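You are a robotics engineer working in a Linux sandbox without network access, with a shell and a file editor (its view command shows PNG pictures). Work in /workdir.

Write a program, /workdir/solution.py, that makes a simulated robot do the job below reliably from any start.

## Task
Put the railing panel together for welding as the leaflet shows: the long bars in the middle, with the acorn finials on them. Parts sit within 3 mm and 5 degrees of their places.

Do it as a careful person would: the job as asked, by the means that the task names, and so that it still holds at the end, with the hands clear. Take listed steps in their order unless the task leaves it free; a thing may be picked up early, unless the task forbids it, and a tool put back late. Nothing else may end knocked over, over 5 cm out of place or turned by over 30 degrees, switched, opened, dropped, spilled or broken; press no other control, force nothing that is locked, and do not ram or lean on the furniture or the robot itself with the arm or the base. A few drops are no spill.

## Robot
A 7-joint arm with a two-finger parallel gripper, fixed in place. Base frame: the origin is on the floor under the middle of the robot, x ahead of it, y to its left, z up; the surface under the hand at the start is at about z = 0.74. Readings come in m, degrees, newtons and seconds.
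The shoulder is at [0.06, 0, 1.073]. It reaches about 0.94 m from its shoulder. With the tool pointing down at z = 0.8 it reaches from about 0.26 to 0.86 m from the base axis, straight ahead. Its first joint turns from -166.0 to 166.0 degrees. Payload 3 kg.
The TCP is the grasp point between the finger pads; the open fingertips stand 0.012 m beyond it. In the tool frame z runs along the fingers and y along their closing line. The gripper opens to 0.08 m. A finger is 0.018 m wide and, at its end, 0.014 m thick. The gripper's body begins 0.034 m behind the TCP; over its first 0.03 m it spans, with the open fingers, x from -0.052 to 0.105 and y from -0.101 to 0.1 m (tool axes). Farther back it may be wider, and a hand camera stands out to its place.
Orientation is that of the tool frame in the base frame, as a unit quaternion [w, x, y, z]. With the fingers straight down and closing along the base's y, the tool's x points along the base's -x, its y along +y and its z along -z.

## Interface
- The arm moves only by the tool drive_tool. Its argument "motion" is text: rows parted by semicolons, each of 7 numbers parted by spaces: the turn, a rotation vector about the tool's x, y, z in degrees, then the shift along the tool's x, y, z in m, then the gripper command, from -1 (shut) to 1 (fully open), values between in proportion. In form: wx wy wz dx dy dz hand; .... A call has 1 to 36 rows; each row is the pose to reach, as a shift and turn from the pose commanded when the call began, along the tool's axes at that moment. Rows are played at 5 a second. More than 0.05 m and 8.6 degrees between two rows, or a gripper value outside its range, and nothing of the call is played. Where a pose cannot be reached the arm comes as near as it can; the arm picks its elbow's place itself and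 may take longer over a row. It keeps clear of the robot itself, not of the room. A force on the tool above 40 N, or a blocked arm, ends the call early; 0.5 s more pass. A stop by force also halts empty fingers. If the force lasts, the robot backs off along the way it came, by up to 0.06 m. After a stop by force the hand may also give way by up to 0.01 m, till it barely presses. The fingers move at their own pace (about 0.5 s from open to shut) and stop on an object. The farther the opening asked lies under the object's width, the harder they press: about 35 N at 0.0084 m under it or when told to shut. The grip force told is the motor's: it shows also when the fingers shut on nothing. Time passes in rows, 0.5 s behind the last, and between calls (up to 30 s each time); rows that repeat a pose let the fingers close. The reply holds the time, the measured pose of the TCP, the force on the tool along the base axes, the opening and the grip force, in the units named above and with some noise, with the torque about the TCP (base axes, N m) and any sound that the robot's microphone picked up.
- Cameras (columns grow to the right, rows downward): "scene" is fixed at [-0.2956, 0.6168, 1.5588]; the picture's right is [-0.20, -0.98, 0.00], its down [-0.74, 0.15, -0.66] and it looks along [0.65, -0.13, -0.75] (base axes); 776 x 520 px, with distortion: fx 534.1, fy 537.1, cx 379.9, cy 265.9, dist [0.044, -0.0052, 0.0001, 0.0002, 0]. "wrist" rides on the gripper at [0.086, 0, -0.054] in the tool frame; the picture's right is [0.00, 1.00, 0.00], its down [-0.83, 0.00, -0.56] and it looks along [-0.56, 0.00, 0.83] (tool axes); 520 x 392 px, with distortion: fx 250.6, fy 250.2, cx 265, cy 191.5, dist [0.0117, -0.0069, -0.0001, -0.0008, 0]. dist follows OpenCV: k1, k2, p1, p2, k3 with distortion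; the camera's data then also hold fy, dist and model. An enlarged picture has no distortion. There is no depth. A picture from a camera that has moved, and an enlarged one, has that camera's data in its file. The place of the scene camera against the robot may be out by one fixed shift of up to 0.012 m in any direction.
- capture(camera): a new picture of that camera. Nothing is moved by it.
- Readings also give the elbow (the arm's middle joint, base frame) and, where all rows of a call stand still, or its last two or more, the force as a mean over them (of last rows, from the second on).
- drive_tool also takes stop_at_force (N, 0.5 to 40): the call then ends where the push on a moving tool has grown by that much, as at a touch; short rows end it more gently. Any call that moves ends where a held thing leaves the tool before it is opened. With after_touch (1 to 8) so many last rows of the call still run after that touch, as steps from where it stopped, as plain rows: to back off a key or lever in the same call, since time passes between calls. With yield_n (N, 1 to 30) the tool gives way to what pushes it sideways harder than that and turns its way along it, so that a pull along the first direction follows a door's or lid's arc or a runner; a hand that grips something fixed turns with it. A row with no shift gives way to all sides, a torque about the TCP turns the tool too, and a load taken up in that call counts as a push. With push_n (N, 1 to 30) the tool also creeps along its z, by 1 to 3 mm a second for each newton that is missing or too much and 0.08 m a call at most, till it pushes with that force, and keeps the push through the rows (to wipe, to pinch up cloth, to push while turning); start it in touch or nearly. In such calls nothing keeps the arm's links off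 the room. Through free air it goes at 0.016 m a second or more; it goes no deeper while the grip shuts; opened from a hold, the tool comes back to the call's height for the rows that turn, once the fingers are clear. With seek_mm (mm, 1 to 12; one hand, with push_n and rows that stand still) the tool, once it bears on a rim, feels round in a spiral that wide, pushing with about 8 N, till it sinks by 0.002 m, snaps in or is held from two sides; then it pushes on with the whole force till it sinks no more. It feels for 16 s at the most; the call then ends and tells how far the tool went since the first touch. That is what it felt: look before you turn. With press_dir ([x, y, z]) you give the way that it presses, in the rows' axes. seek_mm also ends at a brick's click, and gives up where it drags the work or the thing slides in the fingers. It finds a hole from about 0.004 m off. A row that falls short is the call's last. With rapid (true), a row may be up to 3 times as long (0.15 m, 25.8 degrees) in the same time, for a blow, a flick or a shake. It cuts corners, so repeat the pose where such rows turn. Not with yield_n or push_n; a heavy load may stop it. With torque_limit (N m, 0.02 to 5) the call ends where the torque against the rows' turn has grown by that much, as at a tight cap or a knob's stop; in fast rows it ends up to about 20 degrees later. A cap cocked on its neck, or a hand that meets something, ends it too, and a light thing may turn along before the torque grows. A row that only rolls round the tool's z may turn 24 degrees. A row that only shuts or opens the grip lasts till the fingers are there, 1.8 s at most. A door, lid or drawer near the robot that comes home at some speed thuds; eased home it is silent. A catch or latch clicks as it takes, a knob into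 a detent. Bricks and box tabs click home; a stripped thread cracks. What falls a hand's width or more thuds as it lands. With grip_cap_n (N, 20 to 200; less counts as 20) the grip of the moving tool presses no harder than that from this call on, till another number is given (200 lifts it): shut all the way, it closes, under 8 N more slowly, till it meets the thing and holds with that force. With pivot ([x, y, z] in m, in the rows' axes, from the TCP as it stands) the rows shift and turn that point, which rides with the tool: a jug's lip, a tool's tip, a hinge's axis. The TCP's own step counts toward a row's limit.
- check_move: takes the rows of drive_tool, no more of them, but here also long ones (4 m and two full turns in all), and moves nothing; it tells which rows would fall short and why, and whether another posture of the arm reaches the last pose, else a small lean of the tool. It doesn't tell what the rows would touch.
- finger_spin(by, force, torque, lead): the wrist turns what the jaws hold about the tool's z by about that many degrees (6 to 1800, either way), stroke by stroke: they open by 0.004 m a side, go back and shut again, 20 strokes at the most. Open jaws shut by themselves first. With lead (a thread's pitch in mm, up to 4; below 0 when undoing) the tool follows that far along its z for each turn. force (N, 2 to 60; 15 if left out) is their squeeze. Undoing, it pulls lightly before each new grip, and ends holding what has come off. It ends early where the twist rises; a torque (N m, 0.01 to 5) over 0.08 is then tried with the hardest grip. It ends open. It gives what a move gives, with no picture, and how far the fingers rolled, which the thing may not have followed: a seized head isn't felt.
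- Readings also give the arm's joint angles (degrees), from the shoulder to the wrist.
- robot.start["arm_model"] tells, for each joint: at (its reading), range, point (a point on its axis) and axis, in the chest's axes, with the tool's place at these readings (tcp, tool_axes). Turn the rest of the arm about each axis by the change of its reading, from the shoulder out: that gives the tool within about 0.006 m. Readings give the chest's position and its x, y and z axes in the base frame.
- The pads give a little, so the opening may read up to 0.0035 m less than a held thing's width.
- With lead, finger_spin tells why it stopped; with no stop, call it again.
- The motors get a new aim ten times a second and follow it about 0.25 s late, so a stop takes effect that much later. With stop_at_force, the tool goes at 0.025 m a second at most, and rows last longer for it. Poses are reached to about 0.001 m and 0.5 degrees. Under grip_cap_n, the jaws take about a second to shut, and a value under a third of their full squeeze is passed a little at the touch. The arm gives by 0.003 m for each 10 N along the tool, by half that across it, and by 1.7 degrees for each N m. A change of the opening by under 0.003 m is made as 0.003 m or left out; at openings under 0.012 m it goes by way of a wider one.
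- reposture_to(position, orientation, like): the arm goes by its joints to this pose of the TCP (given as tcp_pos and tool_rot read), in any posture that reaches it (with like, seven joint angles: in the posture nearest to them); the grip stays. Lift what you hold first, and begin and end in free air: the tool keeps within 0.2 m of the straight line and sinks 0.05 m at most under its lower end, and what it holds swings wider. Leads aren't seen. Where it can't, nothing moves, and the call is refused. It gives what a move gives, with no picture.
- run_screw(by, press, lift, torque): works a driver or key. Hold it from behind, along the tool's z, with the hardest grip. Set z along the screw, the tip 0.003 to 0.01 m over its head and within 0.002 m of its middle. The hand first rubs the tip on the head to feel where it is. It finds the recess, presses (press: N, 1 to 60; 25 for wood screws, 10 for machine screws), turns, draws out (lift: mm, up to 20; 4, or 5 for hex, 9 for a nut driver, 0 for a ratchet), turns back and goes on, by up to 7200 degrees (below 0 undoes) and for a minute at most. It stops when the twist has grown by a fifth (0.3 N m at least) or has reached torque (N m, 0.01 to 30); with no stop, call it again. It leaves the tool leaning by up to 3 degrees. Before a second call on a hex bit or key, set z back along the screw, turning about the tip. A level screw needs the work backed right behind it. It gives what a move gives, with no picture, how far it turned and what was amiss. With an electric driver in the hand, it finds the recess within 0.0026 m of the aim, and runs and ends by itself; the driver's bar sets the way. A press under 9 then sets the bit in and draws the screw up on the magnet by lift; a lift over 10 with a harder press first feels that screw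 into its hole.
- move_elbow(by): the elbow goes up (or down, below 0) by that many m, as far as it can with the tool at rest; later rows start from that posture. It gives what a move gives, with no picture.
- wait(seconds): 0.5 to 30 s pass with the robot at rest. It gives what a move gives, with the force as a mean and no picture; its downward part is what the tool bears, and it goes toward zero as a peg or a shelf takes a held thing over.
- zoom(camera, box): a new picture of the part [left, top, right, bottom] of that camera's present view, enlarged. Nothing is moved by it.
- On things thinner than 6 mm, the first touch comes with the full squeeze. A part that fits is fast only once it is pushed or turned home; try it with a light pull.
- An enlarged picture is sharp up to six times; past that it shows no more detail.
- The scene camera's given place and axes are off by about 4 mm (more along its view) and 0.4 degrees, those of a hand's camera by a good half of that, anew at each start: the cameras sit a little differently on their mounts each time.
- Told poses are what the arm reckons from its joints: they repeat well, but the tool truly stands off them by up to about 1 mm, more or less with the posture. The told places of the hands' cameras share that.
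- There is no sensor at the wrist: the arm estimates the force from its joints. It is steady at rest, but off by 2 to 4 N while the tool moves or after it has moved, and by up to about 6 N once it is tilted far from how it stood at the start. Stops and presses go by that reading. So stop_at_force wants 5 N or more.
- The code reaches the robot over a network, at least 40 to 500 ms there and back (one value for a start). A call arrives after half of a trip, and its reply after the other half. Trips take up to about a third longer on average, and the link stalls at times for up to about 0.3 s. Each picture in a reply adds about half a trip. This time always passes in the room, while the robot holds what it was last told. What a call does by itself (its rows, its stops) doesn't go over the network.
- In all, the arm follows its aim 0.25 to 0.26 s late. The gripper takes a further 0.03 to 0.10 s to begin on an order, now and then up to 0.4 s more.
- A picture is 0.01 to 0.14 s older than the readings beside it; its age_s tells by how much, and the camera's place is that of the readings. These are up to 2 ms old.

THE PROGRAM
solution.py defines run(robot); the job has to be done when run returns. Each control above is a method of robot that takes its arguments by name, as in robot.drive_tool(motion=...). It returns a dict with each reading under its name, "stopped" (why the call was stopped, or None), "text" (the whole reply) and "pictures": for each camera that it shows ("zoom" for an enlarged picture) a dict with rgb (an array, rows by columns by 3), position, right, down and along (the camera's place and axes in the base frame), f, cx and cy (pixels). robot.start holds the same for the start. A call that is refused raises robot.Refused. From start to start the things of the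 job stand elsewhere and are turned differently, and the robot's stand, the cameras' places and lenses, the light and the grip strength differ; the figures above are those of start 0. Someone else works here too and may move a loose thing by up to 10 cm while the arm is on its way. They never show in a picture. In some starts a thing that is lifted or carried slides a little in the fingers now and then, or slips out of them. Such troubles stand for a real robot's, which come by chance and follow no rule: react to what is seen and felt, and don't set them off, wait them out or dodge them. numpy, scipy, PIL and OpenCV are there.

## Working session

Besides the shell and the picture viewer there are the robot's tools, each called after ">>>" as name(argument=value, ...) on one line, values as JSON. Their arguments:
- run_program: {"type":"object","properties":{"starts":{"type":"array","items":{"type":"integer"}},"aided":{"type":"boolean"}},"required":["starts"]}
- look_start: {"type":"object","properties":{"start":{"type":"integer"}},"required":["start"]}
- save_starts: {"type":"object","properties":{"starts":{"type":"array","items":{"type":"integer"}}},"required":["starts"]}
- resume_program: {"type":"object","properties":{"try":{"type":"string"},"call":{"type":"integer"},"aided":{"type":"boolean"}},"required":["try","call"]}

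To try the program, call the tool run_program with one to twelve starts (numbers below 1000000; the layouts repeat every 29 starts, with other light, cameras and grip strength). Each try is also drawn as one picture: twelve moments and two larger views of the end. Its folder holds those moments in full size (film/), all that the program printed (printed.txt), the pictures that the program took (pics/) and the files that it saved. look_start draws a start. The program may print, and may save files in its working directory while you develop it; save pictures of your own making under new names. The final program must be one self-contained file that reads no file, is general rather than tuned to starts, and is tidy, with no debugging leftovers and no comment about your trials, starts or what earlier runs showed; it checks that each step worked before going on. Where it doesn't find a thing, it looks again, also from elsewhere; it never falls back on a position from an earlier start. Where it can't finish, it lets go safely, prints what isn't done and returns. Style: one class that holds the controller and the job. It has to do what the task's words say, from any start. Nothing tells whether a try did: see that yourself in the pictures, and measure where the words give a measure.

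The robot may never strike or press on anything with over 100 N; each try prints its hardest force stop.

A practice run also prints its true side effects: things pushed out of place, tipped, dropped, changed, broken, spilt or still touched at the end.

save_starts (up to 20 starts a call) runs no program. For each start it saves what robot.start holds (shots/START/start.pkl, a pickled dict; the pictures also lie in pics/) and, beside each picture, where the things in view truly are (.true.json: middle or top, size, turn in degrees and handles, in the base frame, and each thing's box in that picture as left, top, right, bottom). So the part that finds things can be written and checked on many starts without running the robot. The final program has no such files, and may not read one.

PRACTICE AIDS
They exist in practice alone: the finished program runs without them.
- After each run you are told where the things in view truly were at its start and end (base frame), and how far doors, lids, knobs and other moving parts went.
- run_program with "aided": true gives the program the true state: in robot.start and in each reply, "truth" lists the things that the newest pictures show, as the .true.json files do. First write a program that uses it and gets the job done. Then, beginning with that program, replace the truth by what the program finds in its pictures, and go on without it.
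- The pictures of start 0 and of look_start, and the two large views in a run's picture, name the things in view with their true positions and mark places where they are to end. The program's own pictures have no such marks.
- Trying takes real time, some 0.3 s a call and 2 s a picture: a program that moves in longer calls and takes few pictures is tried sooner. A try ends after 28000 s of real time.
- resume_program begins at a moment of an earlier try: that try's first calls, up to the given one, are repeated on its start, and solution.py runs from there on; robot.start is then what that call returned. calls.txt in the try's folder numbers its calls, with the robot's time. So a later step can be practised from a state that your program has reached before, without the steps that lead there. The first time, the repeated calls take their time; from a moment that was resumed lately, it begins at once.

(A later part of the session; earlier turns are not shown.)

```bash
cd /workdir && cat src/vision.py
```

```text
def project(view, points):
    """Pixels and depths of points."""
    local = (points - view.eye) @ view.axes
    depth = np.maximum(local[..., 2], 1e-3)
    return view.centre + view.f * local[..., :2] / depth[..., None], depth


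def pixel_motion(view, points, motion):
    """How far the pixels of points move when the points make a small motion."""
    return (project(view, points + 1e-4 * motion)[0] - project(view, points)[0]) / 1e-4


def in_frame(view, pixels, border=2):
    height, width = view.rgb.shape[:2]
    return (pixels >= border).all(axis=-1) & (pixels[..., 0] < width - 1 - border) & (pixels[..., 1] < height - 1 - border)


def hidden(points, eye, body, margin):
    """Which points are hidden from the eye by a body."""
    rays = unit(eye - points)
    nearest = ((body.p - points) * rays).sum(axis=1)
    close = np.linalg.norm(points + rays * nearest[:, None] - body.p, axis=1) < body.shape.reach + margin + 0.001
    result = np.zeros(len(points), bool)
    if close.any():
        steps = nearest[close, None] + np.arange(-body.shape.reach, body.shape.reach, 0.002)
        ahead = (steps > 0.0005) & (steps < np.linalg.norm(eye - points[close], axis=1)[:, None])
        gaps = distance(body, points[close, None] + steps[..., None] * rays[close, None], hollow=True)
        result[close] = ((gaps < margin) & ahead).any(axis=1)
    return result


def outline(body, view, others=()):
    """Points on the visible edges of a body, and the picture's unit normals across them."""
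    edges = body.shape.edges
    sight = (view.eye - body.p) @ body.axes - edges[:, :3]
    one, other = (edges[:, 6:9] * sight).sum(axis=1) > 0, (edges[:, 9:12] * sight).sum(axis=1) > 0
    keep = (one != other) | ((edges[:, 12] > 0) & one)
    keep &= in_frame(view, project(view, body.p + edges[:, :3] @ body.axes.T)[0], -40)
    edges, sight = edges[keep], sight[keep]
    tangents = np.where(edges[:, 12:] > 0, edges[:, 3:6], unit(np.cross(edges[:, 6:9] + edges[:, 9:12], sight)))
    points, tangents = body.p + edges[:, :3] @ body.axes.T, tangents @ body.axes.T
    seen = ~hidden(points, view.eye, body, -0.0003)
    for cover in others:
        seen[seen] = ~hidden(points[seen], view.eye, cover, 0.0003)
    along = unit(pixel_motion(view, points[seen], tangents[seen]))
    return points[seen], np.column_stack([along[:, 1], -along[:, 0]])


def silhouette(view, bodies):
    """Mask of the pixels that bodies cover."""
    total = np.zeros(view.rgb.shape[:2], np.uint8)
    rim = np.array([level(a) for a in range(0, 360, 15)])
    signs = np.array(list(itertools.product((-1, 1), repeat=3)))

    def hull_mask(body, pieces):
        mask = np.zeros_like(total)
        for piece in pieces:
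            pixels, depth = project(view, body.p + piece @ body.axes.T)
            if depth.max() > 0.01:
                hull = cv2.convexHull(np.clip(pixels * 16, -1e6, 1e6).astype(np.int32))
                cv2.fillConvexPoly(mask, hull, 1, shift=4)
        return mask

    for body in bodies:
        for solid in body.shape.solids:
            if not solid.round:
                total |= hull_mask(body, [solid.centre + signs * solid.half])
                continue
            rings = [r * rim + z * UP for r, z in zip(solid.radii, solid.heights)]
            mask = hull_mask(body, [np.vstack(pair) for pair in zip(rings, rings[1:])])
            if solid.bore > 0.02:
                ends = [hull_mask(body, [solid.bore * rim + z * UP]) for z in solid.heights[[0, -1]]]
                mask &= 1 - (ends[0] & ends[1])
            total |= mask
    return total > 0


def sample(image, pixels):
    """Bilinear look-up at a two-dimensional array of pixels."""
    return cv2.remap(image, pixels.astype(np.float32), None, cv2.INTER_LINEAR, borderMode=cv2.BORDER_CONSTANT)


def smoothed(view, sigma):
    """The picture on a scale on which edges in light and shade weigh alike."""
    return cv2.GaussianBlur(np.sqrt(view.rgb.astype(np.float32) + 8), (0, 0), sigma)


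def edge_field(view, sigma):
    """Per pixel, the doubled direction of its edge, of length near 1 on any clear edge."""
    if sigma not in view.fields:
        image = smoothed(view, sigma)
        gx, gy = (cv2.Sobel(image, cv2.CV_32F, *d, scale=sigma / 8) for d in ((1, 0), (0, 1)))
        xx, yy, xy = (gx * gx).sum(axis=2), (gy * gy).sum(axis=2), (gx * gy).sum(axis=2)
        view.fields[sigma] = np.dstack([xx - yy, 2 * xy]) / (xx + yy + 0.2 ** 2)[..., None]
    return view.fields[sigma]


def slide(body, views, others, directions, radius):
    """Moves a body along two directions to where its edges match best; returns it with the match (0 to 1)."""
    sights = [(view, *outline(body, view, others)) for view in views]
    sights = [(view, points, normals) for view, points, normals in sights if len(points) >= 12]
    if not sights:
        return body, 0.0
    scales = [view.f / np.median(project(view, points)[1]) for view, points, _ in sights]
    step = max(radius / 12, 0.0005, 1 / max(scales))
    count = int(np.ceil(radius / step))
    grid = step * np.array([g for g in itertools.product(range(-count, count + 1), repeat=2) if np.hypot(*g) <= count + 0.5])
    match, seen = 0.0, 0.0
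    for (view, points, normals), scale in zip(sights, scales):
        pick = np.linspace(0, len(points) - 1, min(len(points), 150)).astype(int)
        points, (nx, ny) = points[pick], normals[pick].T
        moves = np.stack([pixel_motion(view, points, d) for d in directions])
        where = project(view, points)[0] + np.tensordot(grid, moves, 1)
        field = sample(edge_field(view, float(np.clip(2.0 ** np.round(np.log2(step * scale)), 1, 8))), where)
        usable = sample(view.usable, where)
        match = match + ((field[..., 0] * (nx * nx - ny * ny) + field[..., 1] * 2 * nx * ny) * usable).sum(axis=1)
        seen = seen + usable.sum(axis=1)
    match = match / np.maximum(seen, 60)
    best = match.argmax()
    return moved(body, body.p + grid[best] @ np.array(directions)), float(match[best])


def find_edges(view, points, normals, window):
    """For each outline point, the offset in pixels to the picture's nearest clear edge, its weight, and if it is in view.

    An edge is put where the light itself changes fastest, since blur moves it on any other scale."""
    if "light" not in view.fields:
        view.fields["even"] = smoothed(view, 0.9)
        view.fields["light"] = cv2.GaussianBlur((view.rgb.astype(np.float32) / 255) ** 2.2, (0, 0), 0.9)
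    steps = np.arange(-np.ceil(window) - 2.5, np.ceil(window) + 2.6, 0.5)
    line = project(view, points)[0][:, None] + steps[:, None] * normals[:, None]
    along = np.column_stack([-normals[:, 1], normals[:, 0]])[:, None]
    profiles = [np.mean([sample(view.fields[name], line + k * along) for k in (-1.5, 0, 1.5)], axis=0) for name in ("even", "light")]
    strength, change = (np.linalg.norm(colours[:, 2:] - colours[:, :-2], axis=2) for colours in profiles)
    left, middle, right, strength, steps = change[:, :-2], change[:, 1:-1], change[:, 2:], strength[:, 1:-1], steps[2:-2]
    clear = strength ** 2 / (strength ** 2 + 0.2 ** 2)
    merit = ((middle >= left) & (middle > right)) * clear * strength ** 0.25 * np.exp(-(steps / window) ** 2)
    row, best = np.arange(len(points)), merit.argmax(axis=1)
    a, b, c = left[row, best], middle[row, best], right[row, best]
    offsets = steps[best] + 0.25 * np.clip((c - a) / np.maximum(2 * b - a - c, 1e-9), -1, 1)
    usable = (sample(view.usable, line[:, [0, -1]]) > 0.99).all(axis=1)
    return offsets, clear[row, best] * (merit[row, best] > 0) * usable, usable


def edge_rows(body, view, others, window, motions):
    """Matches a body's outline to a picture: how each match answers to the motions, its offset and its weight.

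    Offsets are in units of an edge's usual error. A motion is a shift, a turn and the point that it turns about."""
    points, normals = outline(body, view, others)
    if len(points) < 12:
        return Record(slopes=np.zeros((0, len(motions))), offsets=np.zeros(0), weights=np.zeros(0), spans=np.zeros(0), due=0)
    scale = view.f / np.median(project(view, points)[1])
    tolerance = max(0.7, 0.0002 * scale)
    span = max(window * scale, 1.8 * tolerance)
    offsets, weights, usable = find_edges(view, points, normals, span)
    slopes = [(pixel_motion(view, points, v + np.cross(w, points - about)) * normals).sum(axis=1) for v, w, about in motions]
    return Record(slopes=np.column_stack(slopes) / tolerance, offsets=offsets / tolerance, weights=weights,
                  spans=np.full(len(points), span / tolerance), due=max(usable.sum(), 0.3 * len(points)))


def robust_step(rows, amounts):
    """The step that best meets the matches, where each amount is expected within 1 of zero; and the share that it meets."""
    slopes, offsets, weights, spans = (np.concatenate([getattr(r, name) for r in rows]) for name in ("slopes", "offsets", "weights", "spans"))
    step = np.zeros(len(amounts))
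    for narrowing in np.geomspace(1, 1 / 3, 6):
        trust = 0.2 * weights / (1 + ((offsets - slopes @ step) / np.maximum(spans * narrowing, 1)) ** 2) ** 2
        step = np.linalg.solve((slopes.T * trust) @ slopes + np.eye(len(step)), (slopes.T * trust) @ offsets - amounts)
    met = weights * (np.abs(offsets - slopes @ step) < 1.5)
    return step, float(met.sum() / max(sum(r.due for r in rows), 20))


def freedoms(shifts, turns):
    """Shift and turn vectors of (direction, spread) pairs; turns spread in degrees."""
    linear = [np.multiply(d, spread) for d, spread in shifts] + [np.zeros(3)] * len(turns)
    angular = [np.zeros(3)] * len(shifts) + [np.multiply(d, np.radians(spread)) for d, spread in turns]
    return np.array(linear), np.array(angular)


def fit(body, views, others, shifts, turns=(), window=0.002):
    """Fits a body to the edges in pictures by the given shifts and turns; returns it with the share of it that fits."""
    linear, angular = freedoms(shifts, turns)
    start, amounts, share = body, np.zeros(len(linear)), 0.0
    for narrowing in (1, 0.6, 0.35, 0.2) if views else ():
        motions = [(v, w, body.p) for v, w in zip(linear, angular)]
        step, share = robust_step([edge_rows(body, view, others, window * narrowing, motions) for view in views], amounts)
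        amounts += step
        body = moved(start, start.p + amounts @ linear, turn(amounts @ angular) @ start.axes)
    return body, share


def mount_view(view, mount):
    """Sets a view's camera from its told place and the error of its mounting: a shift and a turn in camera axes."""
    eye, axes = view.told
    view.eye, view.axes = eye + axes @ mount[:3], axes @ turn(mount[3:])


def wrist_view(picture, mount, p, axes, opening, held=()):
    """An enlarged wrist picture with its camera, the hand in it, and the pixels that the hand and its load leave usable."""
    told = (np.array(picture["position"]), np.column_stack([picture[name] for name in ("right", "down", "along")]))
    view = Record(rgb=picture["rgb"], told=told, f=picture["f"], centre=np.array([picture["cx"], picture["cy"]]), fields={})
    mount_view(view, mount)
    view.hand = thing("hand", p, axes, loose_shape([box(*span) for span in [*finger_boxes(opening, opening), PALM[0]]]))
    view.frame = np.pad(np.ones(np.subtract(view.rgb.shape[:2], 4), np.float32), 2)
    spread = 2 * int(1 + view.f / 125) + 1
    view.usable = view.frame * (1 - cv2.dilate(silhouette(view, [view.hand, *held]).astype(np.uint8), np.ones((spread, spread))))
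    return view


def calibrate(base, views):
    """Finds the camera's mounting error and the base's pose together from views in different attitudes."""
    linear, angular = freedoms([(level(0), 0.01), (level(90), 0.01), (UP, 0.0005)], [(UP, 3)])
    spread = np.array([0.002, 0.002, 0.003, 0.005, 0.005, 0.005])
    start, amounts = base, np.zeros(10 + 3 * len(views))
    for window in (0.005, 0.004, 0.003, 0.002, 0.001, 0.0006, 0.0004):
        rows = []
        for k, view in enumerate(views):
            mount_view(view, amounts[4:10] * spread)
            sway = np.kron(np.eye(len(views))[:, k:k + 1], 0.0004 * np.eye(3))
            view.eye = view.eye + amounts[10:] @ sway
            motions = [(v, w, base.p) for v, w in zip(linear, angular)]
            motions += [(-view.axes @ m[:3], -view.axes @ m[3:], view.eye) for m in np.diag(spread)]
            motions += [(-v, np.zeros(3), base.p) for v in sway]
            rows.append(edge_rows(base, view, (), window, motions))
        step, share = robust_step(rows, amounts)
        amounts += step
        base = moved(start, start.p + amounts[:4] @ linear, turn(amounts[:4] @ angular) @ start.axes)
    return amounts[4:10] * spread, base, share


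def tip_of(bar):
    """A standing bar with only the edges of its upper end."""
    edges = bar.shape.edges
    return thing(bar.kind, bar.p, bar.axes, Record(**{**vars(bar.shape), "edges": edges[edges[:, 2] > bar.shape.half[2] - 0.02]}))
```

```bash
cd /workdir && cat src/detect.py
```

```text
CELL, CELLS = 0.003, 800
CORNER = SHOULDER[:2] - CELL * CELLS / 2
FLAT = [level(0), level(90)]
LEAFLET_LEAN = np.radians(27)
SEED_HEIGHT = 0.015


def blueness(view):
    if "blue" not in view.fields:
        rgb = cv2.GaussianBlur(view.rgb.astype(np.float32), (0, 0), 0.8) + 4
        view.fields["blue"] = np.log(rgb[..., 2] / rgb[..., 0])
    return view.fields["blue"]


def covered(view, table):
    """From 0 where the picture is as blue as the bare table around to 1 where it shows something else."""
    if "covered" not in view.fields:
        blue = blueness(view) - table.white
        coarse = blue[::4, ::4]
        weight = np.clip((coarse - 0.2) / 0.15, 0, 1) ** 2
        usual = (cv2.GaussianBlur(coarse * weight, (0, 0), 8) + 0.025) / (cv2.GaussianBlur(weight, (0, 0), 8) + 0.05)
        view.fields["covered"] = np.clip((0.78 - blue / cv2.resize(usual, blue.shape[::-1])) / 0.22, 0, 1)
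    return view.fields["covered"]


def warm(view, table):
    """1 where the picture shows wood or brass."""
    return (blueness(view) < table.white - 0.3).astype(np.float32)


def from_above(view, image, z):
    """A picture as it falls on the level plane at a height, on the plan's grid."""
    lens = np.array([[view.f, 0, view.centre[0]], [0, view.f, view.centre[1]], [0, 0, 1]])
    plane = view.axes.T @ np.column_stack([CELL * level(0), CELL * level(90), np.append(CORNER, z) - view.eye])
    flat = cv2.warpPerspective(image.astype(np.float32), lens @ plane, (CELLS, CELLS), flags=cv2.WARP_INVERSE_MAP | cv2.INTER_LINEAR)
    steps = np.arange(CELLS, dtype=np.float32)
    return flat * (plane[2, 0] * steps + plane[2, 1] * steps[:, None] + plane[2, 2] > 0.05)


def cell_place(index, z):
    """The place of a cell of the plan, given by its flat index."""
    return np.append(CORNER + CELL * np.array(divmod(index, CELLS))[::-1], z)


def find_table(views, z):
    """The light's colour on the white fingers, and for each cell of the plan how far inside the table's edge it lies."""
    fingers = [blueness(view)[(view.usable == 0) & (view.rgb.min(axis=2) > 100) & (view.rgb.max(axis=2) < 250)] for view in views]
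    table = Record(z=z, white=float(np.median(np.concatenate(fingers))))
    votes = sum(from_above(view, (0.5 - covered(view, table)) * view.usable, z) for view in views)
    labels = ndimage.label(cv2.morphologyEx((votes > 0.2).astype(np.uint8), cv2.MORPH_OPEN, np.ones((13, 13))))[0]
    sizes = np.bincount(labels.ravel())
    sizes[0] = 0
    hull = cv2.convexHull(cv2.findNonZero((sizes[labels] > 0.25 * sizes.max()).astype(np.uint8)))
    table.inset = CELL * cv2.distanceTransform(cv2.fillConvexPoly(np.zeros((CELLS, CELLS), np.uint8), hull, 1), cv2.DIST_L2, 5)
    return table


def find_leaflet(views, table):
    """Finds the leaning leaflet by its lower edge, and strikes the ground that it stands on from the table."""
    front = thing("front", UP * table.z, shape=loose_shape([box([-0.21, -0.03, 0], [0.21, 0.03, 0.1])]))
    field = plan(views, table, (), [covered(view, table) for view in views], table.z + 0.002)
    bare = cv2.morphologyEx((field < 0).astype(np.uint8), cv2.MORPH_OPEN, np.ones((5, 5)))
    field[CELL * cv2.distanceTransform(1 - bare, cv2.DIST_L2, 5) > 0.065] = 0
    front, match = match_footprint(field, front)
    if match < 0.45:
        return []
    axes = front.axes if front.axes[:, 1] @ (front.p - SHOULDER) > 0 else front.axes @ turn(UP * np.pi)
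    leaflet = thing("leaflet", front.p - 0.03 * axes[:, 1], axes @ turn([-LEAFLET_LEAN, 0, 0]))
    leaflet = slide(leaflet, views, (), FLAT, 0.03)[0]
    for window in (0.012, 0.004):
        leaflet = fit(leaflet, views, (), [(d, 0.02) for d in FLAT], [(UP, 5)], window)[0]
    rows, columns = CELL * np.indices((CELLS, CELLS))
    offsets = np.dstack([columns, rows]) + CORNER - leaflet.p[:2]
    along, behind = offsets @ leaflet.axes[:2, 0], offsets @ unit(leaflet.axes[:2, 2])
    table.inset = np.minimum(table.inset, np.maximum(np.maximum(np.abs(along) - 0.21, -behind), 0)).astype(np.float32)
    for view in views:
        view.fields.pop("table")
    return [leaflet]


def table_inset(table, points):
    """How far inside the table's edge points lie."""
    cells = np.clip(np.round((points[..., :2] - CORNER) / CELL).astype(int), 0, CELLS - 1)
    return table.inset[cells[..., 1], cells[..., 0]]


def telling(view, table, known):
    """The pixels that would show the bare table if there were nothing on it but the known things."""
    if "table" not in view.fields:
        rows, columns = np.indices(view.usable.shape)
        rays = np.dstack([columns - view.centre[0], rows - view.centre[1], np.full(rows.shape, view.f)]) @ view.axes.T
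        ground = view.eye + rays * ((table.z - view.eye[2]) / np.minimum(rays[..., 2:], -1e-3))
        view.fields["table"] = view.usable * (table_inset(table, ground) > 0.008)
    spread = 2 * int(1 + 0.002 * view.f / (view.eye[2] - table.z)) + 1
    return view.fields["table"] * (1 - cv2.dilate(silhouette(view, known).astype(np.uint8), np.ones((spread, spread))))


def plan(views, table, known, images, z):
    """What the pictures' images agree on at a height: up to 0.5 where they are all set, -0.5 where clear, 0 where unseen."""
    total, count = 0.0, 0.0
    for view, image in zip(views, images):
        weight = telling(view, table, known) * (3 - 2 * image)
        total, count = total + from_above(view, (image - 0.5) * weight, z), count + from_above(view, weight, z)
    return total / np.maximum(count, 1) * (table.inset > 0)


def match_footprint(field, body):
    """Where a body's footprint, turned any way about the vertical, best matches a plan; and how well (up to 1)."""
    count = int((body.shape.reach + 0.025) / CELL)
    rows, columns = CELL * np.mgrid[-count:count + 1, -count:count + 1]
    gap = np.min([distance(body, np.dstack([body.p[0] + columns, body.p[1] + rows, np.full(rows.shape, body.p[2] + z)]))
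                  for z in (0.003, 0.02)], axis=0)
    inside, around = gap < 0, (gap > 0.006) & (gap < 0.02)
    kernel = (inside / inside.sum() - around / around.sum()).astype(np.float32)
    left, top, width, height = cv2.boundingRect((field != 0).astype(np.uint8))
    best = (0.0, 0, 0)
    for heading in np.arange(0, 180, 3.0) if width else ():
        turned = cv2.warpAffine(kernel, cv2.getRotationMatrix2D((count, count), -heading, 1), kernel.shape)
        _, score, _, (column, row) = cv2.minMaxLoc(cv2.filter2D(field[top:top + height, left:left + width], -1, turned, borderType=cv2.BORDER_CONSTANT))
        best = max(best, (score, (top + row) * CELLS + left + column, heading))
    return moved(body, cell_place(best[1], body.p[2]), turn(UP * np.radians(best[2])) @ body.axes), best[0]


def best_views(views, p, count=3):
    """The views that show a place most nearly from above."""
    showing = [view for view in views if sample(view.usable, project(view, p)[0][None, None])[0, 0] > 0.5]
    return sorted(showing, key=lambda view: unit(p - view.eye)[2])[:count]


def settle(body, views, others, window):
    """Fits a body that rests on a level face."""
    turns = [] if stands(body) else [(UP, 10)]
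    return fit(body, views, others, [(d, 0.01) for d in FLAT] + [(UP, 0.0007)], turns, window)


def best_of(pairs, count=1):
    """The best of (body, merit) pairs."""
    return sorted(pairs, key=lambda pair: -pair[1])[:count]


def refind(body, views, others, radius):
    """Measures a resting thing again within a radius of where it was; returns it with the share of it that fits."""
    return best_of(settle(guess, views, others, 0.003) for guess in (body, slide(body, views, others, FLAT, radius)[0]))[0]


def fit_freely(body, views, others):
    """Fits a body that may lean any way."""
    for window in (0.006, 0.003):
        body, share = fit(body, views, others, [(d, 0.005) for d in np.eye(3)], [(d, 15) for d in np.eye(3)], window)
    return body, share


def lying(kind, z):
    """A round part as it lies on its side on a face at a height."""
    solid = SHAPES[kind].solids[0]
    heights = [(np.max(solid.radii * np.cos(t) - solid.heights * np.sin(t)), t) for t in np.radians(np.arange(-6, 6.1, 0.5))]
    height, tilt = min(heights)
    return thing(kind, UP * (z + height), turn([0, np.pi / 2 - tilt, 0]))


def standing(kind, z):
    return thing(kind, UP * (z + SHAPES[kind].half[2]))


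def stands(body):
    """Whether a body is round and upright, and so the same from all sides."""
    return body.shape.solids[0].round and abs(body.axes[2, 2]) > 0.99


def steady_rests(kind, z):
    """The ways in which a part stays put on a face at a height, the handiest first."""
    rests = [standing(kind, z)] * ("bar" not in kind) + ([] if kind == "rail" else [lying(kind, z)])
    return rests[::-1] if kind == "ring" else rests


def long_axis(body):
    return body.axes[:, body.shape.half.argmax()]


def spot_block(body, views, table, known):
    """Where a long thing that rests on the table as `body` does seems to be; with the matches of its footprint and its edges."""
    wooden = body.shape.tone == "wood"
    images = [warm(view, table) if wooden else covered(view, table) * (1 - warm(view, table)) for view in views]
    body, match = match_footprint(plan(views, table, known, images, table.z + 0.01), body)
    near = best_views(views, body.p)
    body, share = settle(slide(body, near, known, FLAT, 0.012)[0], near, known, 0.006)
    return body, match, share


def find_block(kind, views, table, known):
    """A list of the base, the rack or the tray; empty if it is not to be seen."""
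    body, match, share = spot_block(thing(kind, UP * table.z), views, table, known)
    return [body] if match > 0.5 and share > 0.4 and match + share > 1.15 else []


def find_propped(body, views, others, lifts):
    """A long part with its ends raised from those of `body` by two of the lifts, or on its edge; with its share."""
    along, length = long_axis(body), 2 * body.shape.half.max()
    poses = [((a + b) / 2, np.cross(along, UP) * np.arcsin((a - b) / length)) for a, b in itertools.product(lifts, repeat=2) if abs(a - b) < 0.07]
    if body.kind == "rail":
        poses.append((body.shape.half[1] - body.shape.half[2], along * np.pi / 2))
    guesses = [slide(moved(body, body.p + lift * UP, turn(UP * np.radians(swing)) @ turn(tilt) @ body.axes), views, others, FLAT, 0.024)
               for lift, tilt in poses for swing in (-3, 0, 3)]
    return best_of(fit_freely(guess, views, others) for guess, _ in best_of(guesses, 5))[0]


def filled(body, views, table, others):
    """The shares of a body's picture that are not bare table, and that are warm in colour."""
    masks = [silhouette(view, [body]) * view.usable * ~silhouette(view, others) for view in views]
    area = max(sum(mask.sum() for mask in masks), 1)
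    return [float(sum((mask * image(view, table)).sum() for view, mask in zip(views, masks)) / area) for image in (covered, warm)]


def rack_bars(rack, kind):
    """Bars of a kind as they would stand in each hole of a rack."""
    return [thing(kind, rack.p + x * rack.axes[:, 0] + (0.004 + SHAPES[kind].half[2]) * UP) for x in RACK_HOLES]


def bars_in(rack, views, table, known):
    """The bars that stand in a rack."""
    found = []
    for guesses in zip(rack_bars(rack, "long bar"), rack_bars(rack, "short bar")):
        tips = [slide(tip_of(bar), views, known, FLAT, 0.006) for bar in guesses]
        tip, match = max(tips, key=lambda pair: pair[1])
        bar = thing(tip.kind, tip.p)
        if match > 0.4 and slide(bar, views, known, FLAT, 0.002)[1] > 0.4 and filled(bar, views, table, known)[0] > 0.6:
            found.append(bar)
    return found


def neighbours(p, bodies, radius):
    return [body for body in bodies if np.linalg.norm(body.p - p) < radius + body.shape.reach]


def still_there(body, views, table, known):
    """Whether pictures show a thing where it was."""
    near, others = best_views(views, body.p), [other for other in neighbours(body.p, known, 0.15) if other is not body]
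    seen, share = refind(body, near, others, 0.004)
    return share > 0.5 and np.linalg.norm(seen.p - body.p) < 0.003 and filled(seen, near, table, others)[0] > 0.5


def clashes(body, others):
    """Whether a body would reach into one of the others."""
    skin = body.p + body.shape.skin[::4] @ body.axes.T
    return any(distance(other, skin, hollow=True).min() < -0.0025 for other in neighbours(body.p, others, body.shape.reach))


def identify(seed, views, table, known, kinds):
    """The part, standing, lying or leaning, that best explains the pictures near a place just over a face; and its merit."""
    others, ground = neighbours(seed, known, 0.15), seed - SEED_HEIGHT * UP

    def tried(body, heading):
        return slide(moved(body, body.p + ground, turn(UP * np.radians(heading)) @ body.axes), views, others, FLAT, 0.014)

    def rated(body, share):
        cover, warmth = filled(body, views, table, others)
        if (warmth > 0.4) != (body.shape.tone == "brass") or clashes(body, others):
            return body, 0.0
        return body, (share + slide(body, views, others, FLAT, 0.0005)[1]) / 2 * min(cover / 0.75, 1)

    guesses = best_of([tried(standing(kind, 0), 0) for kind in kinds], 3)
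    results = [rated(*settle(body, views, others, 0.003)) for body, _ in guesses]
    if best_of(results)[0][1] < 0.7:
        for kind in kinds:
            guesses += best_of([tried(lying(kind, 0), heading) for heading in range(0, 360 if "finial" in kind else 180, 15)], 2)
        results += [rated(*settle(body, views, others, 0.003)) for body, _ in best_of(guesses[len(results):], 4)]
    if best_of(results)[0][1] < 0.6 and best_of(guesses)[0][1] > 0.3:
        for body, _ in best_of(guesses, 3):
            body, share = fit_freely(body, views, others)
            results.append(rated(body, share - 0.15))
    return best_of(results)[0]


def ledges(bodies, spacing):
    """Places, about so far apart, just over the upper faces of blocks, where a fallen part could lie."""
    places = []
    for body in bodies:
        for solid in body.shape.solids if body.kind in ("base", "rack", "tray", "rail") else ():
            counts = np.maximum(np.round(2 * solid.half[:2] / spacing), 1)
            for x, y in itertools.product(*((2 * np.arange(count) + 1) / count - 1 for count in counts)):
                places.append(body.p + body.axes @ (solid.centre + solid.half * [x, y, 1]) + SEED_HEIGHT * UP)
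    return places


def taken(p, bodies):
    return any(distance(body, p) < 0.008 for body in bodies)


def strange_places(views, table, known):
    """Places where something stands on the table that no known thing explains, the clearest first."""
    field = plan(views, table, known, [covered(view, table) for view in views], table.z + SEED_HEIGHT)
    field = cv2.GaussianBlur(np.maximum(field, 0) * 2, (0, 0), 0.007 / CELL)
    peaks = np.flatnonzero((field > 0.2) & (field == cv2.dilate(field, np.ones((9, 9)))))
    places = [cell_place(index, table.z + SEED_HEIGHT) for index in peaks[np.argsort(-field.ravel()[peaks])]]
    return [p for p in places if radius_of(p) < 0.93 and not taken(p, known)]
```

```bash
cd /workdir && cat src/plan.py
```

```text
def slot(kind, x, foot, guides=(), fall=0.0):
    """A place in the panel: along the base, height of the part's underside, the bars that guide it, and how far it may slide."""
    axes = turn([np.pi / 2, 0, 0]) if kind == "ring" else np.eye(3)
    centre = np.array([x, 0, foot + np.abs(axes[2]) @ SHAPES[kind].half])
    return Record(kind=kind, centre=centre, axes=axes, guides=guides, fall=fall, care=400 if fall < 0.03 else 10,
                  entry=max((BAR_TOPS[k] for k in guides), default=BASE_TOP) - foot)


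BASE_TOP, BAR_FOOT = 0.036, 0.008
BARS = ["short bar", "long bar", "long bar", "short bar"]
BAR_TOPS = [BAR_FOOT + 2 * SHAPES[kind].half[2] for kind in BARS]
SLOTS = [*(slot(BARS[k], HOLES[k], BAR_FOOT) for k in (1, 2, 0, 3)),
         *(slot("sleeve", HOLES[k], BASE_TOP, [k], BAR_TOPS[k] - BASE_TOP - 0.012) for k in range(4)),
         slot("rail", 0, 0.061, range(4), 0.088),
         *(slot("ring", HOLES[k] + PITCH / 2, 0.076, [k, k + 1], 0.018) for k in (1, 0, 2)),
         slot("rail", 0, 0.124, range(4), 0.022),
         *(slot("ball finial", HOLES[k], BAR_TOPS[k] - 0.015, [k]) for k in (0, 3)),
         *(slot("acorn finial", HOLES[k], BAR_TOPS[k] - 0.015, [k]) for k in (1, 2))]


def hold(p, axes, width, cost):
    """A way to hold a part: the tool's pose in the part's axes."""
    return Record(p=np.array(p, float), axes=axes, width=width, cost=cost)


def leaning_holds(heights, width, leans, backs, cost=0.0):
    """Holds across a part's axis: (height on the axis, cost) pairs, leans of the tool, and distances kept short of the axis."""
    return [hold(UP * z - back * pointing(0, lean)[:, 2], pointing(0, lean), width, cost + extra + abs(lean) / 15 + back / 0.005)
            for (z, extra), lean, back in itertools.product(heights, leans, backs)]


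def rim_hold(ahead, below, cost):
    """A ring pinched by its faces, with its middle so far ahead of and below the TCP."""
    axes = turn([np.pi / 2, 0, 0]) @ pointing(0)
    return hold(-axes @ [ahead, 0, below], axes, 0.02, cost)


LEANS = (0, 15, -15, 30, -30, 45, -45, -60, 90)
HOLDS = {
    "long bar": leaning_holds([(0.076, 0)], 0.016, LEANS[:-1], (0, 0.013)) + leaning_holds([(0, 0)], 0.016, [90], [0.007]),
    "short bar": leaning_holds([(0.062, 0)], 0.016, LEANS[:-1], (0, 0.013)) + leaning_holds([(0, 0)], 0.016, [90], [0.007]),
    "sleeve": leaning_holds([(0.004, 0)], 0.025, LEANS, (0, 0.003, 0.007)),
    "ball finial": leaning_holds([(-0.0055, 0), (-0.012, 0.1)], 0.024, LEANS, (0, 0.003, 0.007)),
    "acorn finial": leaning_holds([(-0.0065, 0), (-0.013, 0.1)], 0.024, LEANS, (0, 0.003, 0.007)),
    "rail": [hold([x, 0, z], pointing(0, lean), 0.03, abs(lean) / 10 + abs(x) / 0.01 + extra)
             for x in (0, -0.033, 0.033) for lean in (0, 15, -15, 30, -30) for z, extra in ((0.0065, 0), (0.01, 2.5))],
    "ring": [rim_hold(0, 0.026, 0), rim_hold(0, 0.03, 1), rim_hold(0.013, 0.0295, 1), rim_hold(-0.013, 0.029, 1),
             hold([-0.003, 0, 0.013], pointing(0, 57), 0.048, 5),
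             *leaning_holds([(0, 0)], 0.048, (0, 30, 45, 60, 90, -60, -45, -30), [0.008], 1)],
}
SKEWS = [(np.eye(3), 0.0), *((turn(np.radians([roll, 0, yaw])), 3 + abs(roll) / 3 + abs(yaw) / 5)
                             for roll, yaw in ((7, 0), (-7, 0), (13, 0), (-13, 0), (0, 18), (0, -18)))]
MARGINS = ((0.012, 0.0), (0.006, 1.0), (0.003, 2.5), (0.0015, 4.0))


def alike(body):
    """All the attitudes in which a part is the same as in its own."""
    step = {"rail": 180, "ring": 5}.get(body.kind, 15)
    ends = [np.eye(3)] if "finial" in body.kind else [np.eye(3), np.diag([1.0, -1.0, -1.0])]
    return [body.axes @ turn(UP * np.radians(a)) @ end for a in range(0, 360, step) for end in ends]


def strain(p, axes):
    """How awkward a tool pose is for the arm; infinite if it is out of reach."""
    if axes[2, 2] > -0.45 or abs(axes[2, 1]) > 0.24:
        return np.inf
    arm, tilt = posture(p, axes), angle_between(axes[:, 2], -UP)
    spin = max(abs(arm.spin), abs(wrap(attitude(axes)[0] - bearing(p) - 225)))
    if not (0.27 < arm.stretch < 0.709 and spin < 156 and 14 < arm.bend < 135 and radius_of(arm.wrist) > 0.19):
        return np.inf
    return (max(arm.stretch - 0.69, 0) / 0.015 + max(spin - 110, 0) / 60 + max(30 - arm.bend, 0) / 10 + arm.twist / 90
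            + tilt / 25 + (tilt / 35) ** 2 + 10 * abs(axes[2, 1]))


def rise_needed(p, axes, openings, margin, points, floor):
    """How far the hand and arm must rise from a pose to keep a margin from the points and to clear the table."""
    fingers, palm = finger_boxes(*openings, margin), grown(PALM, margin)
    frames = [(p, axes, np.vstack([fingers, palm])), *arm_frames(p, axes, margin + 0.004)]
    under = min(lowest(p, axes, finger_boxes(*openings)) - 0.0015, lowest(p, axes, PALM) - 0.003)
    return max(-headroom(frames, points), floor - under)


def gape(width):
    """The opening with which the fingers come to a part and leave it."""
    return min(width + 0.016, 0.08)


def clear_of(part, p, axes, openings):
    """Whether the hand can go straight up from a part without touching it."""
    return headroom([(p, axes, np.vstack([finger_boxes(*openings), grown(PALM, 0.002)]))], tops([part])) >= 0


def cheapest(options, judge, limit):
    """The best of (cost, option) pairs below a limit, where judging one gives (further cost, result)."""
    best = (limit, None)
    for cost, option in sorted(options, key=lambda pair: pair[0]):
        if cost >= best[0]:
            break
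        extra, result = judge(option, best[0] - cost)
        if cost + extra < best[0]:
            best = (cost + extra, result)
    return best if best[1] else (np.inf, None)


def plan_pick(part, grip, points, floor, limit):
    """The best tool pose at which to take a part with a hold."""
    upright = part.shape.solids[0].round and abs(part.axes[2, 2]) > 0.9
    poses = [(extra, (part.p + axes @ grip.p, axes @ grip.axes @ skew)) for axes in alike(part) if abs((axes @ grip.axes)[2, 1]) < 0.15
             for skew, extra in (SKEWS[:1] if upright else SKEWS) if extra < limit]
    openings = (gape(grip.width),) * 2

    def judge(pose, _):
        for margin, cost in MARGINS[:3]:
            if rise_needed(*pose, openings, margin, points, floor) <= 0:
                return (cost, pose) if clear_of(part, *pose, openings) else (np.inf, None)
        return np.inf, None

    return cheapest([(extra + strain(*pose), pose) for extra, pose in poses], judge, limit)


def plan_release(goal, grip, points, floor, limit, now):
    """The best tool pose, coming from the axes `now`, at which a held part is at its goal; with the height at which to let go."""
    poses = [(goal.body.p + axes @ grip.p, axes @ grip.axes) for axes in alike(goal.body)]
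    openings = (grip.width, gape(grip.width))

    def judge(pose, _):
        best = (np.inf, None)
        for margin, cost in MARGINS:
            rise = max(rise_needed(*pose, openings, margin, points, floor), 0)
            if rise <= goal.fall + 1e-6 and cost + rise * goal.care < best[0]:
                best = (cost + rise * goal.care, Record(p=pose[0], axes=pose[1], margin=margin, rise=rise))
            if rise == 0:
                break
        return best if best[1] and clear_of(goal.body, *pose, (openings[1],) * 2) else (np.inf, None)

    upright = [(p, axes) for p, axes in poses if abs(axes[2, 1]) < 0.07]
    return cheapest([(strain(p, axes) + turn_between(now, axes) / 200, (p, axes)) for p, axes in upright], judge, limit)


def plan_move(part, goal, others, floor):
    """The best way to take a part and bring it to a goal, with its cost."""
    near_part, near_goal = (tops(neighbours(body.p, others, 0.45)) for body in (part, goal.body))

    def judge(grip, limit):
        pick_cost, pick = plan_pick(part, grip, near_part, floor, limit)
        if not pick:
            return np.inf, None
        release_cost, release = plan_release(goal, grip, near_goal, floor, limit - pick_cost, pick[1])
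        return pick_cost + release_cost, Record(part=part, goal=goal, grip=grip, pick=pick, release=release)

    return cheapest([(grip.cost, grip) for grip in HOLDS[part.kind]], judge, 40)


def centre_line(body):
    return body.p + np.outer(np.linspace(-1, 1, 7), long_axis(body) * body.shape.half.max())


def comfort(body, points, base, table):
    """The free room around a part on the table, and how well it lies there for the hand."""
    line = centre_line(body)
    room = min(np.linalg.norm(points[:, :2] - line[:, None, :2], axis=2).min(), table_inset(table, line).min())
    return room, min(room, 0.09) + 0.5 * min(distance(base, body.p), 0.2) - max(abs(radius_of(body.p) - 0.57) - 0.15, 0)


def plan_push(part, others, base, table):
    """The best push with the fingertips that slides a part to where it lies better, or tips a rail off its edge."""
    points, own = tops(neighbours(part.p, others, 0.5)), tops([part])
    on_edge = part.kind == "rail" and abs(part.axes[2, 2]) < 0.5
    long = part.shape.half.max() > 0.05
    present = comfort(part, points, base, table)[1] - 0.03 * on_edge
    pushes = []
    for way in np.arange(0, 360, 90 if long else 22.5) + heading_of(long_axis(part)):
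        ahead = level(way)
        opening = 0.05 if long and abs(ahead @ long_axis(part)) < 0.5 else 0.0
        start = part.p + ahead * (((own - part.p) @ ahead).min() - 0.017)
        for length in np.arange(0.02, 0.15, 0.02):
            body = moved(part, part.p + length * ahead)
            if clashes(body, others) or table_inset(table, centre_line(body)).min() < 0.03:
                break
            gain = comfort(body, points, base, table)[1] - present
            for heading, pitch in itertools.product((way, way + 180), (0, 20, -20, 40, -40)) if gain > 0.01 else ():
                axes = pointing(heading, pitch)
                height = table.z + (0.02 if on_edge else 0.003) - lowest(np.zeros(3), axes, finger_boxes(0, 0))
                push = Record(p=np.append(start[:2], height), axes=axes, shift=ahead * (length + 0.008), opening=opening)
                pushes.append((max(strain(push.p, axes), strain(push.p + push.shift, axes)) + 20 * length - 200 * gain, push))

    def judge(push, _):
        stations = [(0, np.vstack([points, own])), *((t, points) for t in (0.25, 0.5, 0.75, 1))]
        free = all(rise_needed(push.p + t * push.shift, push.axes, (push.opening,) * 2, 0.003, near, table.z) <= 0 for t, near in stations)
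        return (0, push) if free else (np.inf, None)

    return cheapest(pushes, judge, 40)[1]
```

```bash
cd /workdir && sed -n 1,310p src/main.py
```

```text
class Setback(Exception):
    """A step did not work, and the table has to be looked over before the next attempt."""


class PanelBuilder:
    """Drives the arm and builds the railing panel."""

    TABLE_HEIGHT = 0.74
    SMALL_PARTS = ("sleeve", "ring", "ball finial", "acorn finial")
    # Where successive attempts at a place aim: mm along and across the panel.
    AIMS = ((0, 0), (0, 0), (0, 1.2), (0, -1.2), (1.2, 0), (-1.2, 0))

    def __init__(self, robot):
        self.robot = robot
        self.read(robot.start)
        self.aim, self.opening = (self.p, self.axes), 0.08
        camera = robot.start["pictures"]["wrist"]
        self.lens = Record(eye=(camera["position"] - self.p) @ self.axes, f=camera["f"], centre=np.array([camera["cx"], camera["cy"]]),
                           axes=self.axes.T @ np.column_stack([camera[name] for name in ("right", "down", "along")]),
                           size=np.array(camera["rgb"].shape[1::-1]))
        self.mount, self.floor = np.zeros(6), self.TABLE_HEIGHT
        self.table = self.base = self.load = None
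        self.fixtures, self.loose, self.placed = [], [], []
        self.surveys = self.setbacks = 0

    # Moving

    def read(self, reply):
        w, x, y, z = reply["tool_rot"]
        self.p, self.axes = np.array(reply["tcp_pos"]), Rotation.from_quat([x, y, z, w]).as_matrix()
        self.width, self.elbow, self.joints = reply["width"], np.array(reply["elbow"]), reply["joint angles"]

    def play(self, poses, step=0.04, **options):
        """Goes through poses in steps of at most the given length; false if a force ended that early."""
        rows, (p, axes) = [], self.aim
        for next_p, next_axes in poses:
            rotation = turn_vector(axes.T @ next_axes)
            count = int(max(np.linalg.norm(next_p - p) / step, turn_between(axes, next_axes) / 8.2)) + 1
            rows += [(p + (next_p - p) * t, axes @ turn(rotation * t)) for t in np.arange(1, count + 1) / count]
            p, axes = next_p, next_axes
        while rows:
            p, axes = self.aim
            count = 1
            while count < min(len(rows), 36) and turn_between(axes, rows[count][1]) < 165:
                count += 1
            batch, rows = rows[:count], rows[count:]
            numbers = [[*np.degrees(turn_vector(axes.T @ a)), *((q - p) @ axes), self.opening / 0.04 - 1] for q, a in batch]
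            reply = self.robot.drive_tool(motion="; ".join(" ".join(f"{n:.5f}" for n in row) for row in numbers), **options)
            self.read(reply)
            astray = np.linalg.norm(self.p - batch[-1][0]) > 0.012 or turn_between(self.axes, batch[-1][1]) > 4
            self.aim = (self.p, self.axes) if reply["stopped"] or astray else batch[-1]
            if self.load and (self.width < 0.008 or "left the tool" in str(reply["stopped"])):
                kind, self.load = self.load.kind, None
                raise Setback(f"the {kind} slipped out of the fingers")
            if reply["stopped"] or astray:
                return False
        return True

    def go(self, *poses, step=0.04):
        """Goes through poses in free air and comes to rest at the last, where the reckoned aim is trued by the readings."""
        if not self.play([*poses, poses[-1]], step):
            raise Setback("the arm was stopped on its way")
        p, axes = self.aim
        self.aim = (p + 0.25 * (self.p - p), turn(0.25 * turn_vector(self.axes @ axes.T)) @ axes)

    def feel(self, p, axes, force):
        """Creeps straight down to a pose from over it; false if it met something before."""
        if self.play([(np.append(p[:2], self.aim[0][2] - 0.001), axes), (p, axes)], 0.005, stop_at_force=force):
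            return True
        self.aim = (np.append(p[:2], self.p[2]), axes)
        return False

    def rise(self, height):
        self.go((self.aim[0] + height * UP, self.aim[1]), step=0.012)

    def set_opening(self, opening):
        self.opening = opening
        self.play([self.aim])

    def safe_height(self, p, axes, points):
        """The least height at which the arm, and what it holds, pass well over everything at a place."""
        margin, widest = 0.02, max(self.width, self.opening)
        frames = [(p, axes, np.vstack([finger_boxes(-2 * margin, widest + 2 * margin, margin) + [[0], [1]] * UP * 0.012, grown(PALM, margin)]))]
        if self.load:
            half = self.load.shape.half
            frames.append((p + axes @ self.load.p, axes @ self.load.axes, grown(np.array([[-half, half]]), margin)))
        over_table = self.floor + 0.035 - min(lowest(*frame) for frame in frames)
        return p[2] + max(over_table, -headroom(frames + arm_frames(p, axes, margin), points))

    def fly(self, p, axes):
        """Rises, swings round the robot over all that is in the way, and ends at a pose or as far above it as is safe."""
        ends = [self.aim, (p, axes)]
        places = np.array([[bearing(q), radius_of(q)] for q, _ in ends])
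        attitudes = np.array([attitude(a) for _, a in ends])
        attitudes[:, 0] = places[:, 0] + 225 + wrap(attitudes[:, 0] - places[:, 0] - 225)
        if abs(attitudes[1, 0] - attitudes[0, 0]) > 40:
            attitudes = np.array([attitudes[0], attitudes[0] * [1, 0, 0], attitudes[1] * [1, 0, 0], attitudes[1]])
        turned = np.append(0, np.cumsum(np.linalg.norm(np.diff(attitudes, axis=0), axis=1) + 1e-3))
        length = np.hypot(np.radians(places[1, 0] - places[0, 0]) * places[:, 1].max(), places[1, 1] - places[0, 1])
        points, route, needs = tops(self.obstacles()), [], []
        for t in np.linspace(0, 1, int(max(length / 0.03, turned[-1] / 7.5)) + 2):
            lean = pointing(*(np.interp(t * turned[-1], turned, column) for column in attitudes.T))
            q = polar(*(places[0] + t * (places[1] - places[0])), self.aim[0][2] + t * (p[2] - self.aim[0][2]))
            if 0 < t < 1:
                q = within_reach(np.append(q[:2], min(self.aim[0][2], p[2])) if self.load else q, lean)
            route.append((q, lean))
            needs.append(max(self.safe_height(q, lean, points), q[2]))
        needs = ndimage.maximum_filter1d(needs, 3)
        heights = np.minimum(np.maximum.accumulate(needs), np.maximum.accumulate(needs[::-1])[::-1])
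        self.go(*[(np.append(q[:2], z), lean) for (q, lean), z in zip(route[:1] + route, [heights[0], *heights])])
        if self.elbow[2] < posture(self.p, self.axes).elbow[2] - 0.02:
            self.read(self.robot.move_elbow(by=0.2))

    def travel(self, p, axes):
        """Flies over a pose whose way down is known to be free, and sinks to it."""
        self.fly(p, axes)
        if self.p[2] > p[2] + 0.003:
            self.go((p, axes), step=0.025)

    def withdraw(self):
        """Goes to a place high over the table."""
        self.fly(polar(bearing(self.p), 0.54, self.floor + 0.34), pointing(bearing(self.p) + 225))

    def unwind(self):
        """Brings the first and third joints back to their middle once they have drifted far against each other."""
        if abs(self.joints[2]) > 55:
            self.withdraw()
            x, y, z, w = Rotation.from_matrix(self.axes).as_quat()
            like = [bearing(self.p), self.joints[1] * np.cos(np.radians(self.joints[2])), 0.0, *self.joints[3:]]
            with contextlib.suppress(self.robot.Refused):
                self.read(self.robot.reposture_to(position=self.p.tolist(), orientation=[w, x, y, z], like=like))
                self.aim = (self.p, self.axes)

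    # What is known

    def seat(self, place):
        """The part as it sits at a place in the panel."""
        return thing(place.kind, self.base.p + self.base.axes @ place.centre, self.base.axes @ place.axes)

    def panel(self):
        return [self.base, *map(self.seat, self.placed)] if self.base else []

    def obstacles(self, without=None):
        return self.fixtures + self.panel() + [part for part in self.loose if part is not without]

    def held(self):
        """A list of the held part, where it is now; empty if there is none."""
        return [moved(self.load, self.p + self.axes @ self.load.p, self.axes @ self.load.axes)] if self.load else []

    def open_places(self):
        """The places that are still to be filled, in the leaflet's order."""
        return [place for place in SLOTS if not any(place is other for other in self.placed)]

    def missing(self, kind):
        """How many parts of a kind are neither in the panel, nor in the hand, nor known to lie about."""
        return sum(place.kind == kind for place in SLOTS) - sum(body.kind == kind for body in self.placed + self.loose + self.held())

    # Seeing

    def look(self, target=None, radius=0.0):
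        """A wrist picture: the whole view, or enlarged to a radius around a target."""
        size = self.lens.size
        centre, half = size / 2, size / 2
        if target is not None:
            pixel, depth = project(self.lens, (target - self.p) @ self.axes)
            half = half * np.clip(radius * self.lens.f / depth / half[1], 1 / 6, 1)
            centre = np.clip(pixel, half, size - half)
        reply = self.robot.zoom(camera="wrist", box=[int(round(n)) for n in (*(centre - half), *(centre + half))])
        return wrist_view(reply["pictures"]["zoom"], self.mount, self.p, self.axes, self.width, self.held())

    def sweep(self):
        """Pictures of the whole table from above, taken from other places each time."""
        radius, offset = ((0.58, 0), (0.66, 11), (0.6, -6), (0.7, 5))[self.surveys % 4]
        self.surveys += 1
        first, views = bearing(self.base.p if self.base else self.p) + offset, []
        for way, rows in ((-1, slice(0, 50)), (1, slice(60, 170))):
            for angle in first + 22 * way * np.arange(way > 0, 6):
                if abs(angle) > 120:
                    break
                self.unwind()
                self.fly(polar(angle, radius, self.floor + 0.33), pointing(angle + 270, 22))
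                views.append(self.look())
                if (blueness(views[-1])[rows] > 0.3).mean() < 0.2:
                    break
        return views

    def examine(self, p, radius=0.07, across=None):
        """Two enlarged pictures of a place from above; from the two sides of a block, if one is given."""
        heading = bearing(p) + 270
        if across:
            heading = bearing(p) + 245 + wrap(heading_of(across.axes[:, 1]) - bearing(p) - 245, 180)
        axes, views = pointing(heading, 22), []
        for ahead, aside in ((0.01, 0.03), (-0.13, -0.03)):
            q = p + ahead * level(heading) + aside * (-1) ** self.surveys * level(heading + 90)
            self.fly(within_reach(polar(bearing(q), max(radius_of(q), 0.36), max(self.floor + 0.22, p[2] + 0.14)), axes), axes)
            views.append(self.look(p, radius))
        return views

    def find_base(self, views):
        """Finds the table, the leaflet and the base."""
        self.table = find_table(views, self.floor)
        self.fixtures = find_leaflet(views, self.table) + [body for body in self.fixtures if body.shape.tone == "wood"]
        if self.base and self.refit_base(best_views(views, self.base.p)):
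            return
        found = find_block("base", views, self.table, self.fixtures)
        if not found:
            raise Setback("the base is not to be seen")
        self.base = found[0]

    def refit_base(self, views):
        """Measures the base again near where it was; false if it is not there."""
        start = moved(self.base, np.append(self.base.p[:2], self.floor))
        base, share = fit(start, views, self.panel()[1:], [(d, 0.001) for d in FLAT] + [(UP, 0.0007)], [(UP, 0.12)], 0.005)
        if share < 0.6:
            base, share = best_of([(base, share + 0.05), settle(start, views, self.panel()[1:], 0.008)])[0]
        if share > 0.5:
            self.base = base
        return share > 0.5

    def calibrate(self):
        """Finds how the wrist camera sits on its mount from pictures of the base in several attitudes."""
        views, middle = [], self.base.p + BASE_TOP * UP
        for heading, pitch in ((270, 30), (330, 0), (255, 0), (180, 0), (105, 0), (105, 30)):
            self.fly(middle + 0.21 * UP, pointing(bearing(middle) + heading, pitch))
            views.append(self.look(middle, 0.12))
        mount, base, share = calibrate(self.base, views)
        if share < 0.55:
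            raise Setback("the base does not look the same from all sides")
        self.mount, self.base, self.floor = mount, base, base.p[2]

    def find_bars(self, rack):
        """Notes the bars that stand in a rack."""
        others = [part for part in self.loose if not ("bar" in part.kind and part.axes[2, 2] > 0.9 and distance(rack, part.p) < 0.07)]
        self.loose = others + rack_bars(rack, "long bar")
        views = self.examine(rack.p + 0.14 * UP, 0.1, rack)
        self.loose = others
        self.loose += bars_in(rack, views, self.table, self.obstacles())

    def find_lying(self, kind, views):
        """Notes a rail or a bar that lies on the table, flat or propped on something; false if there is none."""
        rest, known = steady_rests(kind, self.floor)[0], self.obstacles()
        body, match, _ = spot_block(rest, views, self.table, known)
        if match < 0.3:
            return False
        close = self.examine(body.p, 0.17) + best_views(views, body.p, 2)
        part, share = refind(body, close, known, 0.012)
        if share < 0.65:
            propped, propped_share = find_propped(moved(body, np.append(body.p[:2], rest.p[2])), close, known, (0, 0.012, 0.025, 0.04, 0.06))
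            part, share = best_of([(part, share), (propped, propped_share - 0.08)])[0]
        if share > 0.45:
            self.loose.append(part)
        return share > 0.45

    def study(self, p, on_ledges=False):
        """Looks closely at a place and notes what is there: a part, or else something to keep away from."""
        views = self.examine(p)
        for seed in ledges(self.obstacles(), 0.02) if on_ledges else ():
            kinds = [kind for kind in self.SMALL_PARTS if self.missing(kind) > 0]
            if kinds and np.linalg.norm(seed - p) < 0.05 and not taken(seed, self.obstacles()):
                part, merit = identify(seed, views, self.table, self.obstacles(), kinds)
                if merit > 0.58:
                    self.loose.append(part)
        for seed in strange_places(views, self.table, self.obstacles()):
            if np.linalg.norm((seed - p)[:2]) < 0.05 and not taken(seed, self.obstacles()):
                part, merit = identify(seed, views, self.table, self.obstacles(), self.SMALL_PARTS)
                if merit > 0.5:
                    self.loose.append(part)
                else:
                    self.fixtures.append(thing("unknown", seed))

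    def find_large_things(self, views):
        """Notes the tray, the rack, the bars and the rails, and keeps the parts that have stayed where they were."""
        before, self.loose = self.loose, []
        for kind in ("tray", "rack"):
            others = [body for body in self.fixtures if body.kind != kind]
            if found := find_block(kind, views, self.table, others + self.panel()):
                self.fixtures = others + found
        self.loose = [part for part in before if still_there(part, views, self.table, self.obstacles() + before)]
        for rack in [body for body in self.fixtures if body.kind == "rack"]:
            if self.missing("long bar") or self.missing("short bar"):
                self.find_bars(rack)
        for kind in ("rail", "long bar", "short bar"):
            while self.missing(kind) > 0 and self.find_lying(kind, views):
                pass

    def check_panel(self):
        """Looks whether the part that was under way has got to its place, and whether the rings and finials are still at theirs."""
        for place in self.open_places()[:1]:
            if self.missing(place.kind) > 0 and self.misfit(place)[0] < 3:
                self.placed.append(place)
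        for place in [place for place in self.placed if self.missing(place.kind) < 0]:
            if self.misfit(place)[0] > 3:
                self.placed = [other for other in self.placed if other is not place]

    def survey(self):
        """Looks over the whole table and notes where everything is."""
        mishap, views = self.p, self.sweep()
        self.find_base(views)
        if not self.mount.any():
            self.calibrate()
            for view in views:
                mount_view(view, self.mount)
                view.fields.pop("table")
            self.find_base(views)
        earlier = [part.p for part in self.loose if part.kind in self.SMALL_PARTS]
        self.find_large_things(views)
        places = strange_places(views, self.table, self.obstacles())[:20] + earlier
        while places := [p for p in places if not taken(p, self.obstacles())]:
```

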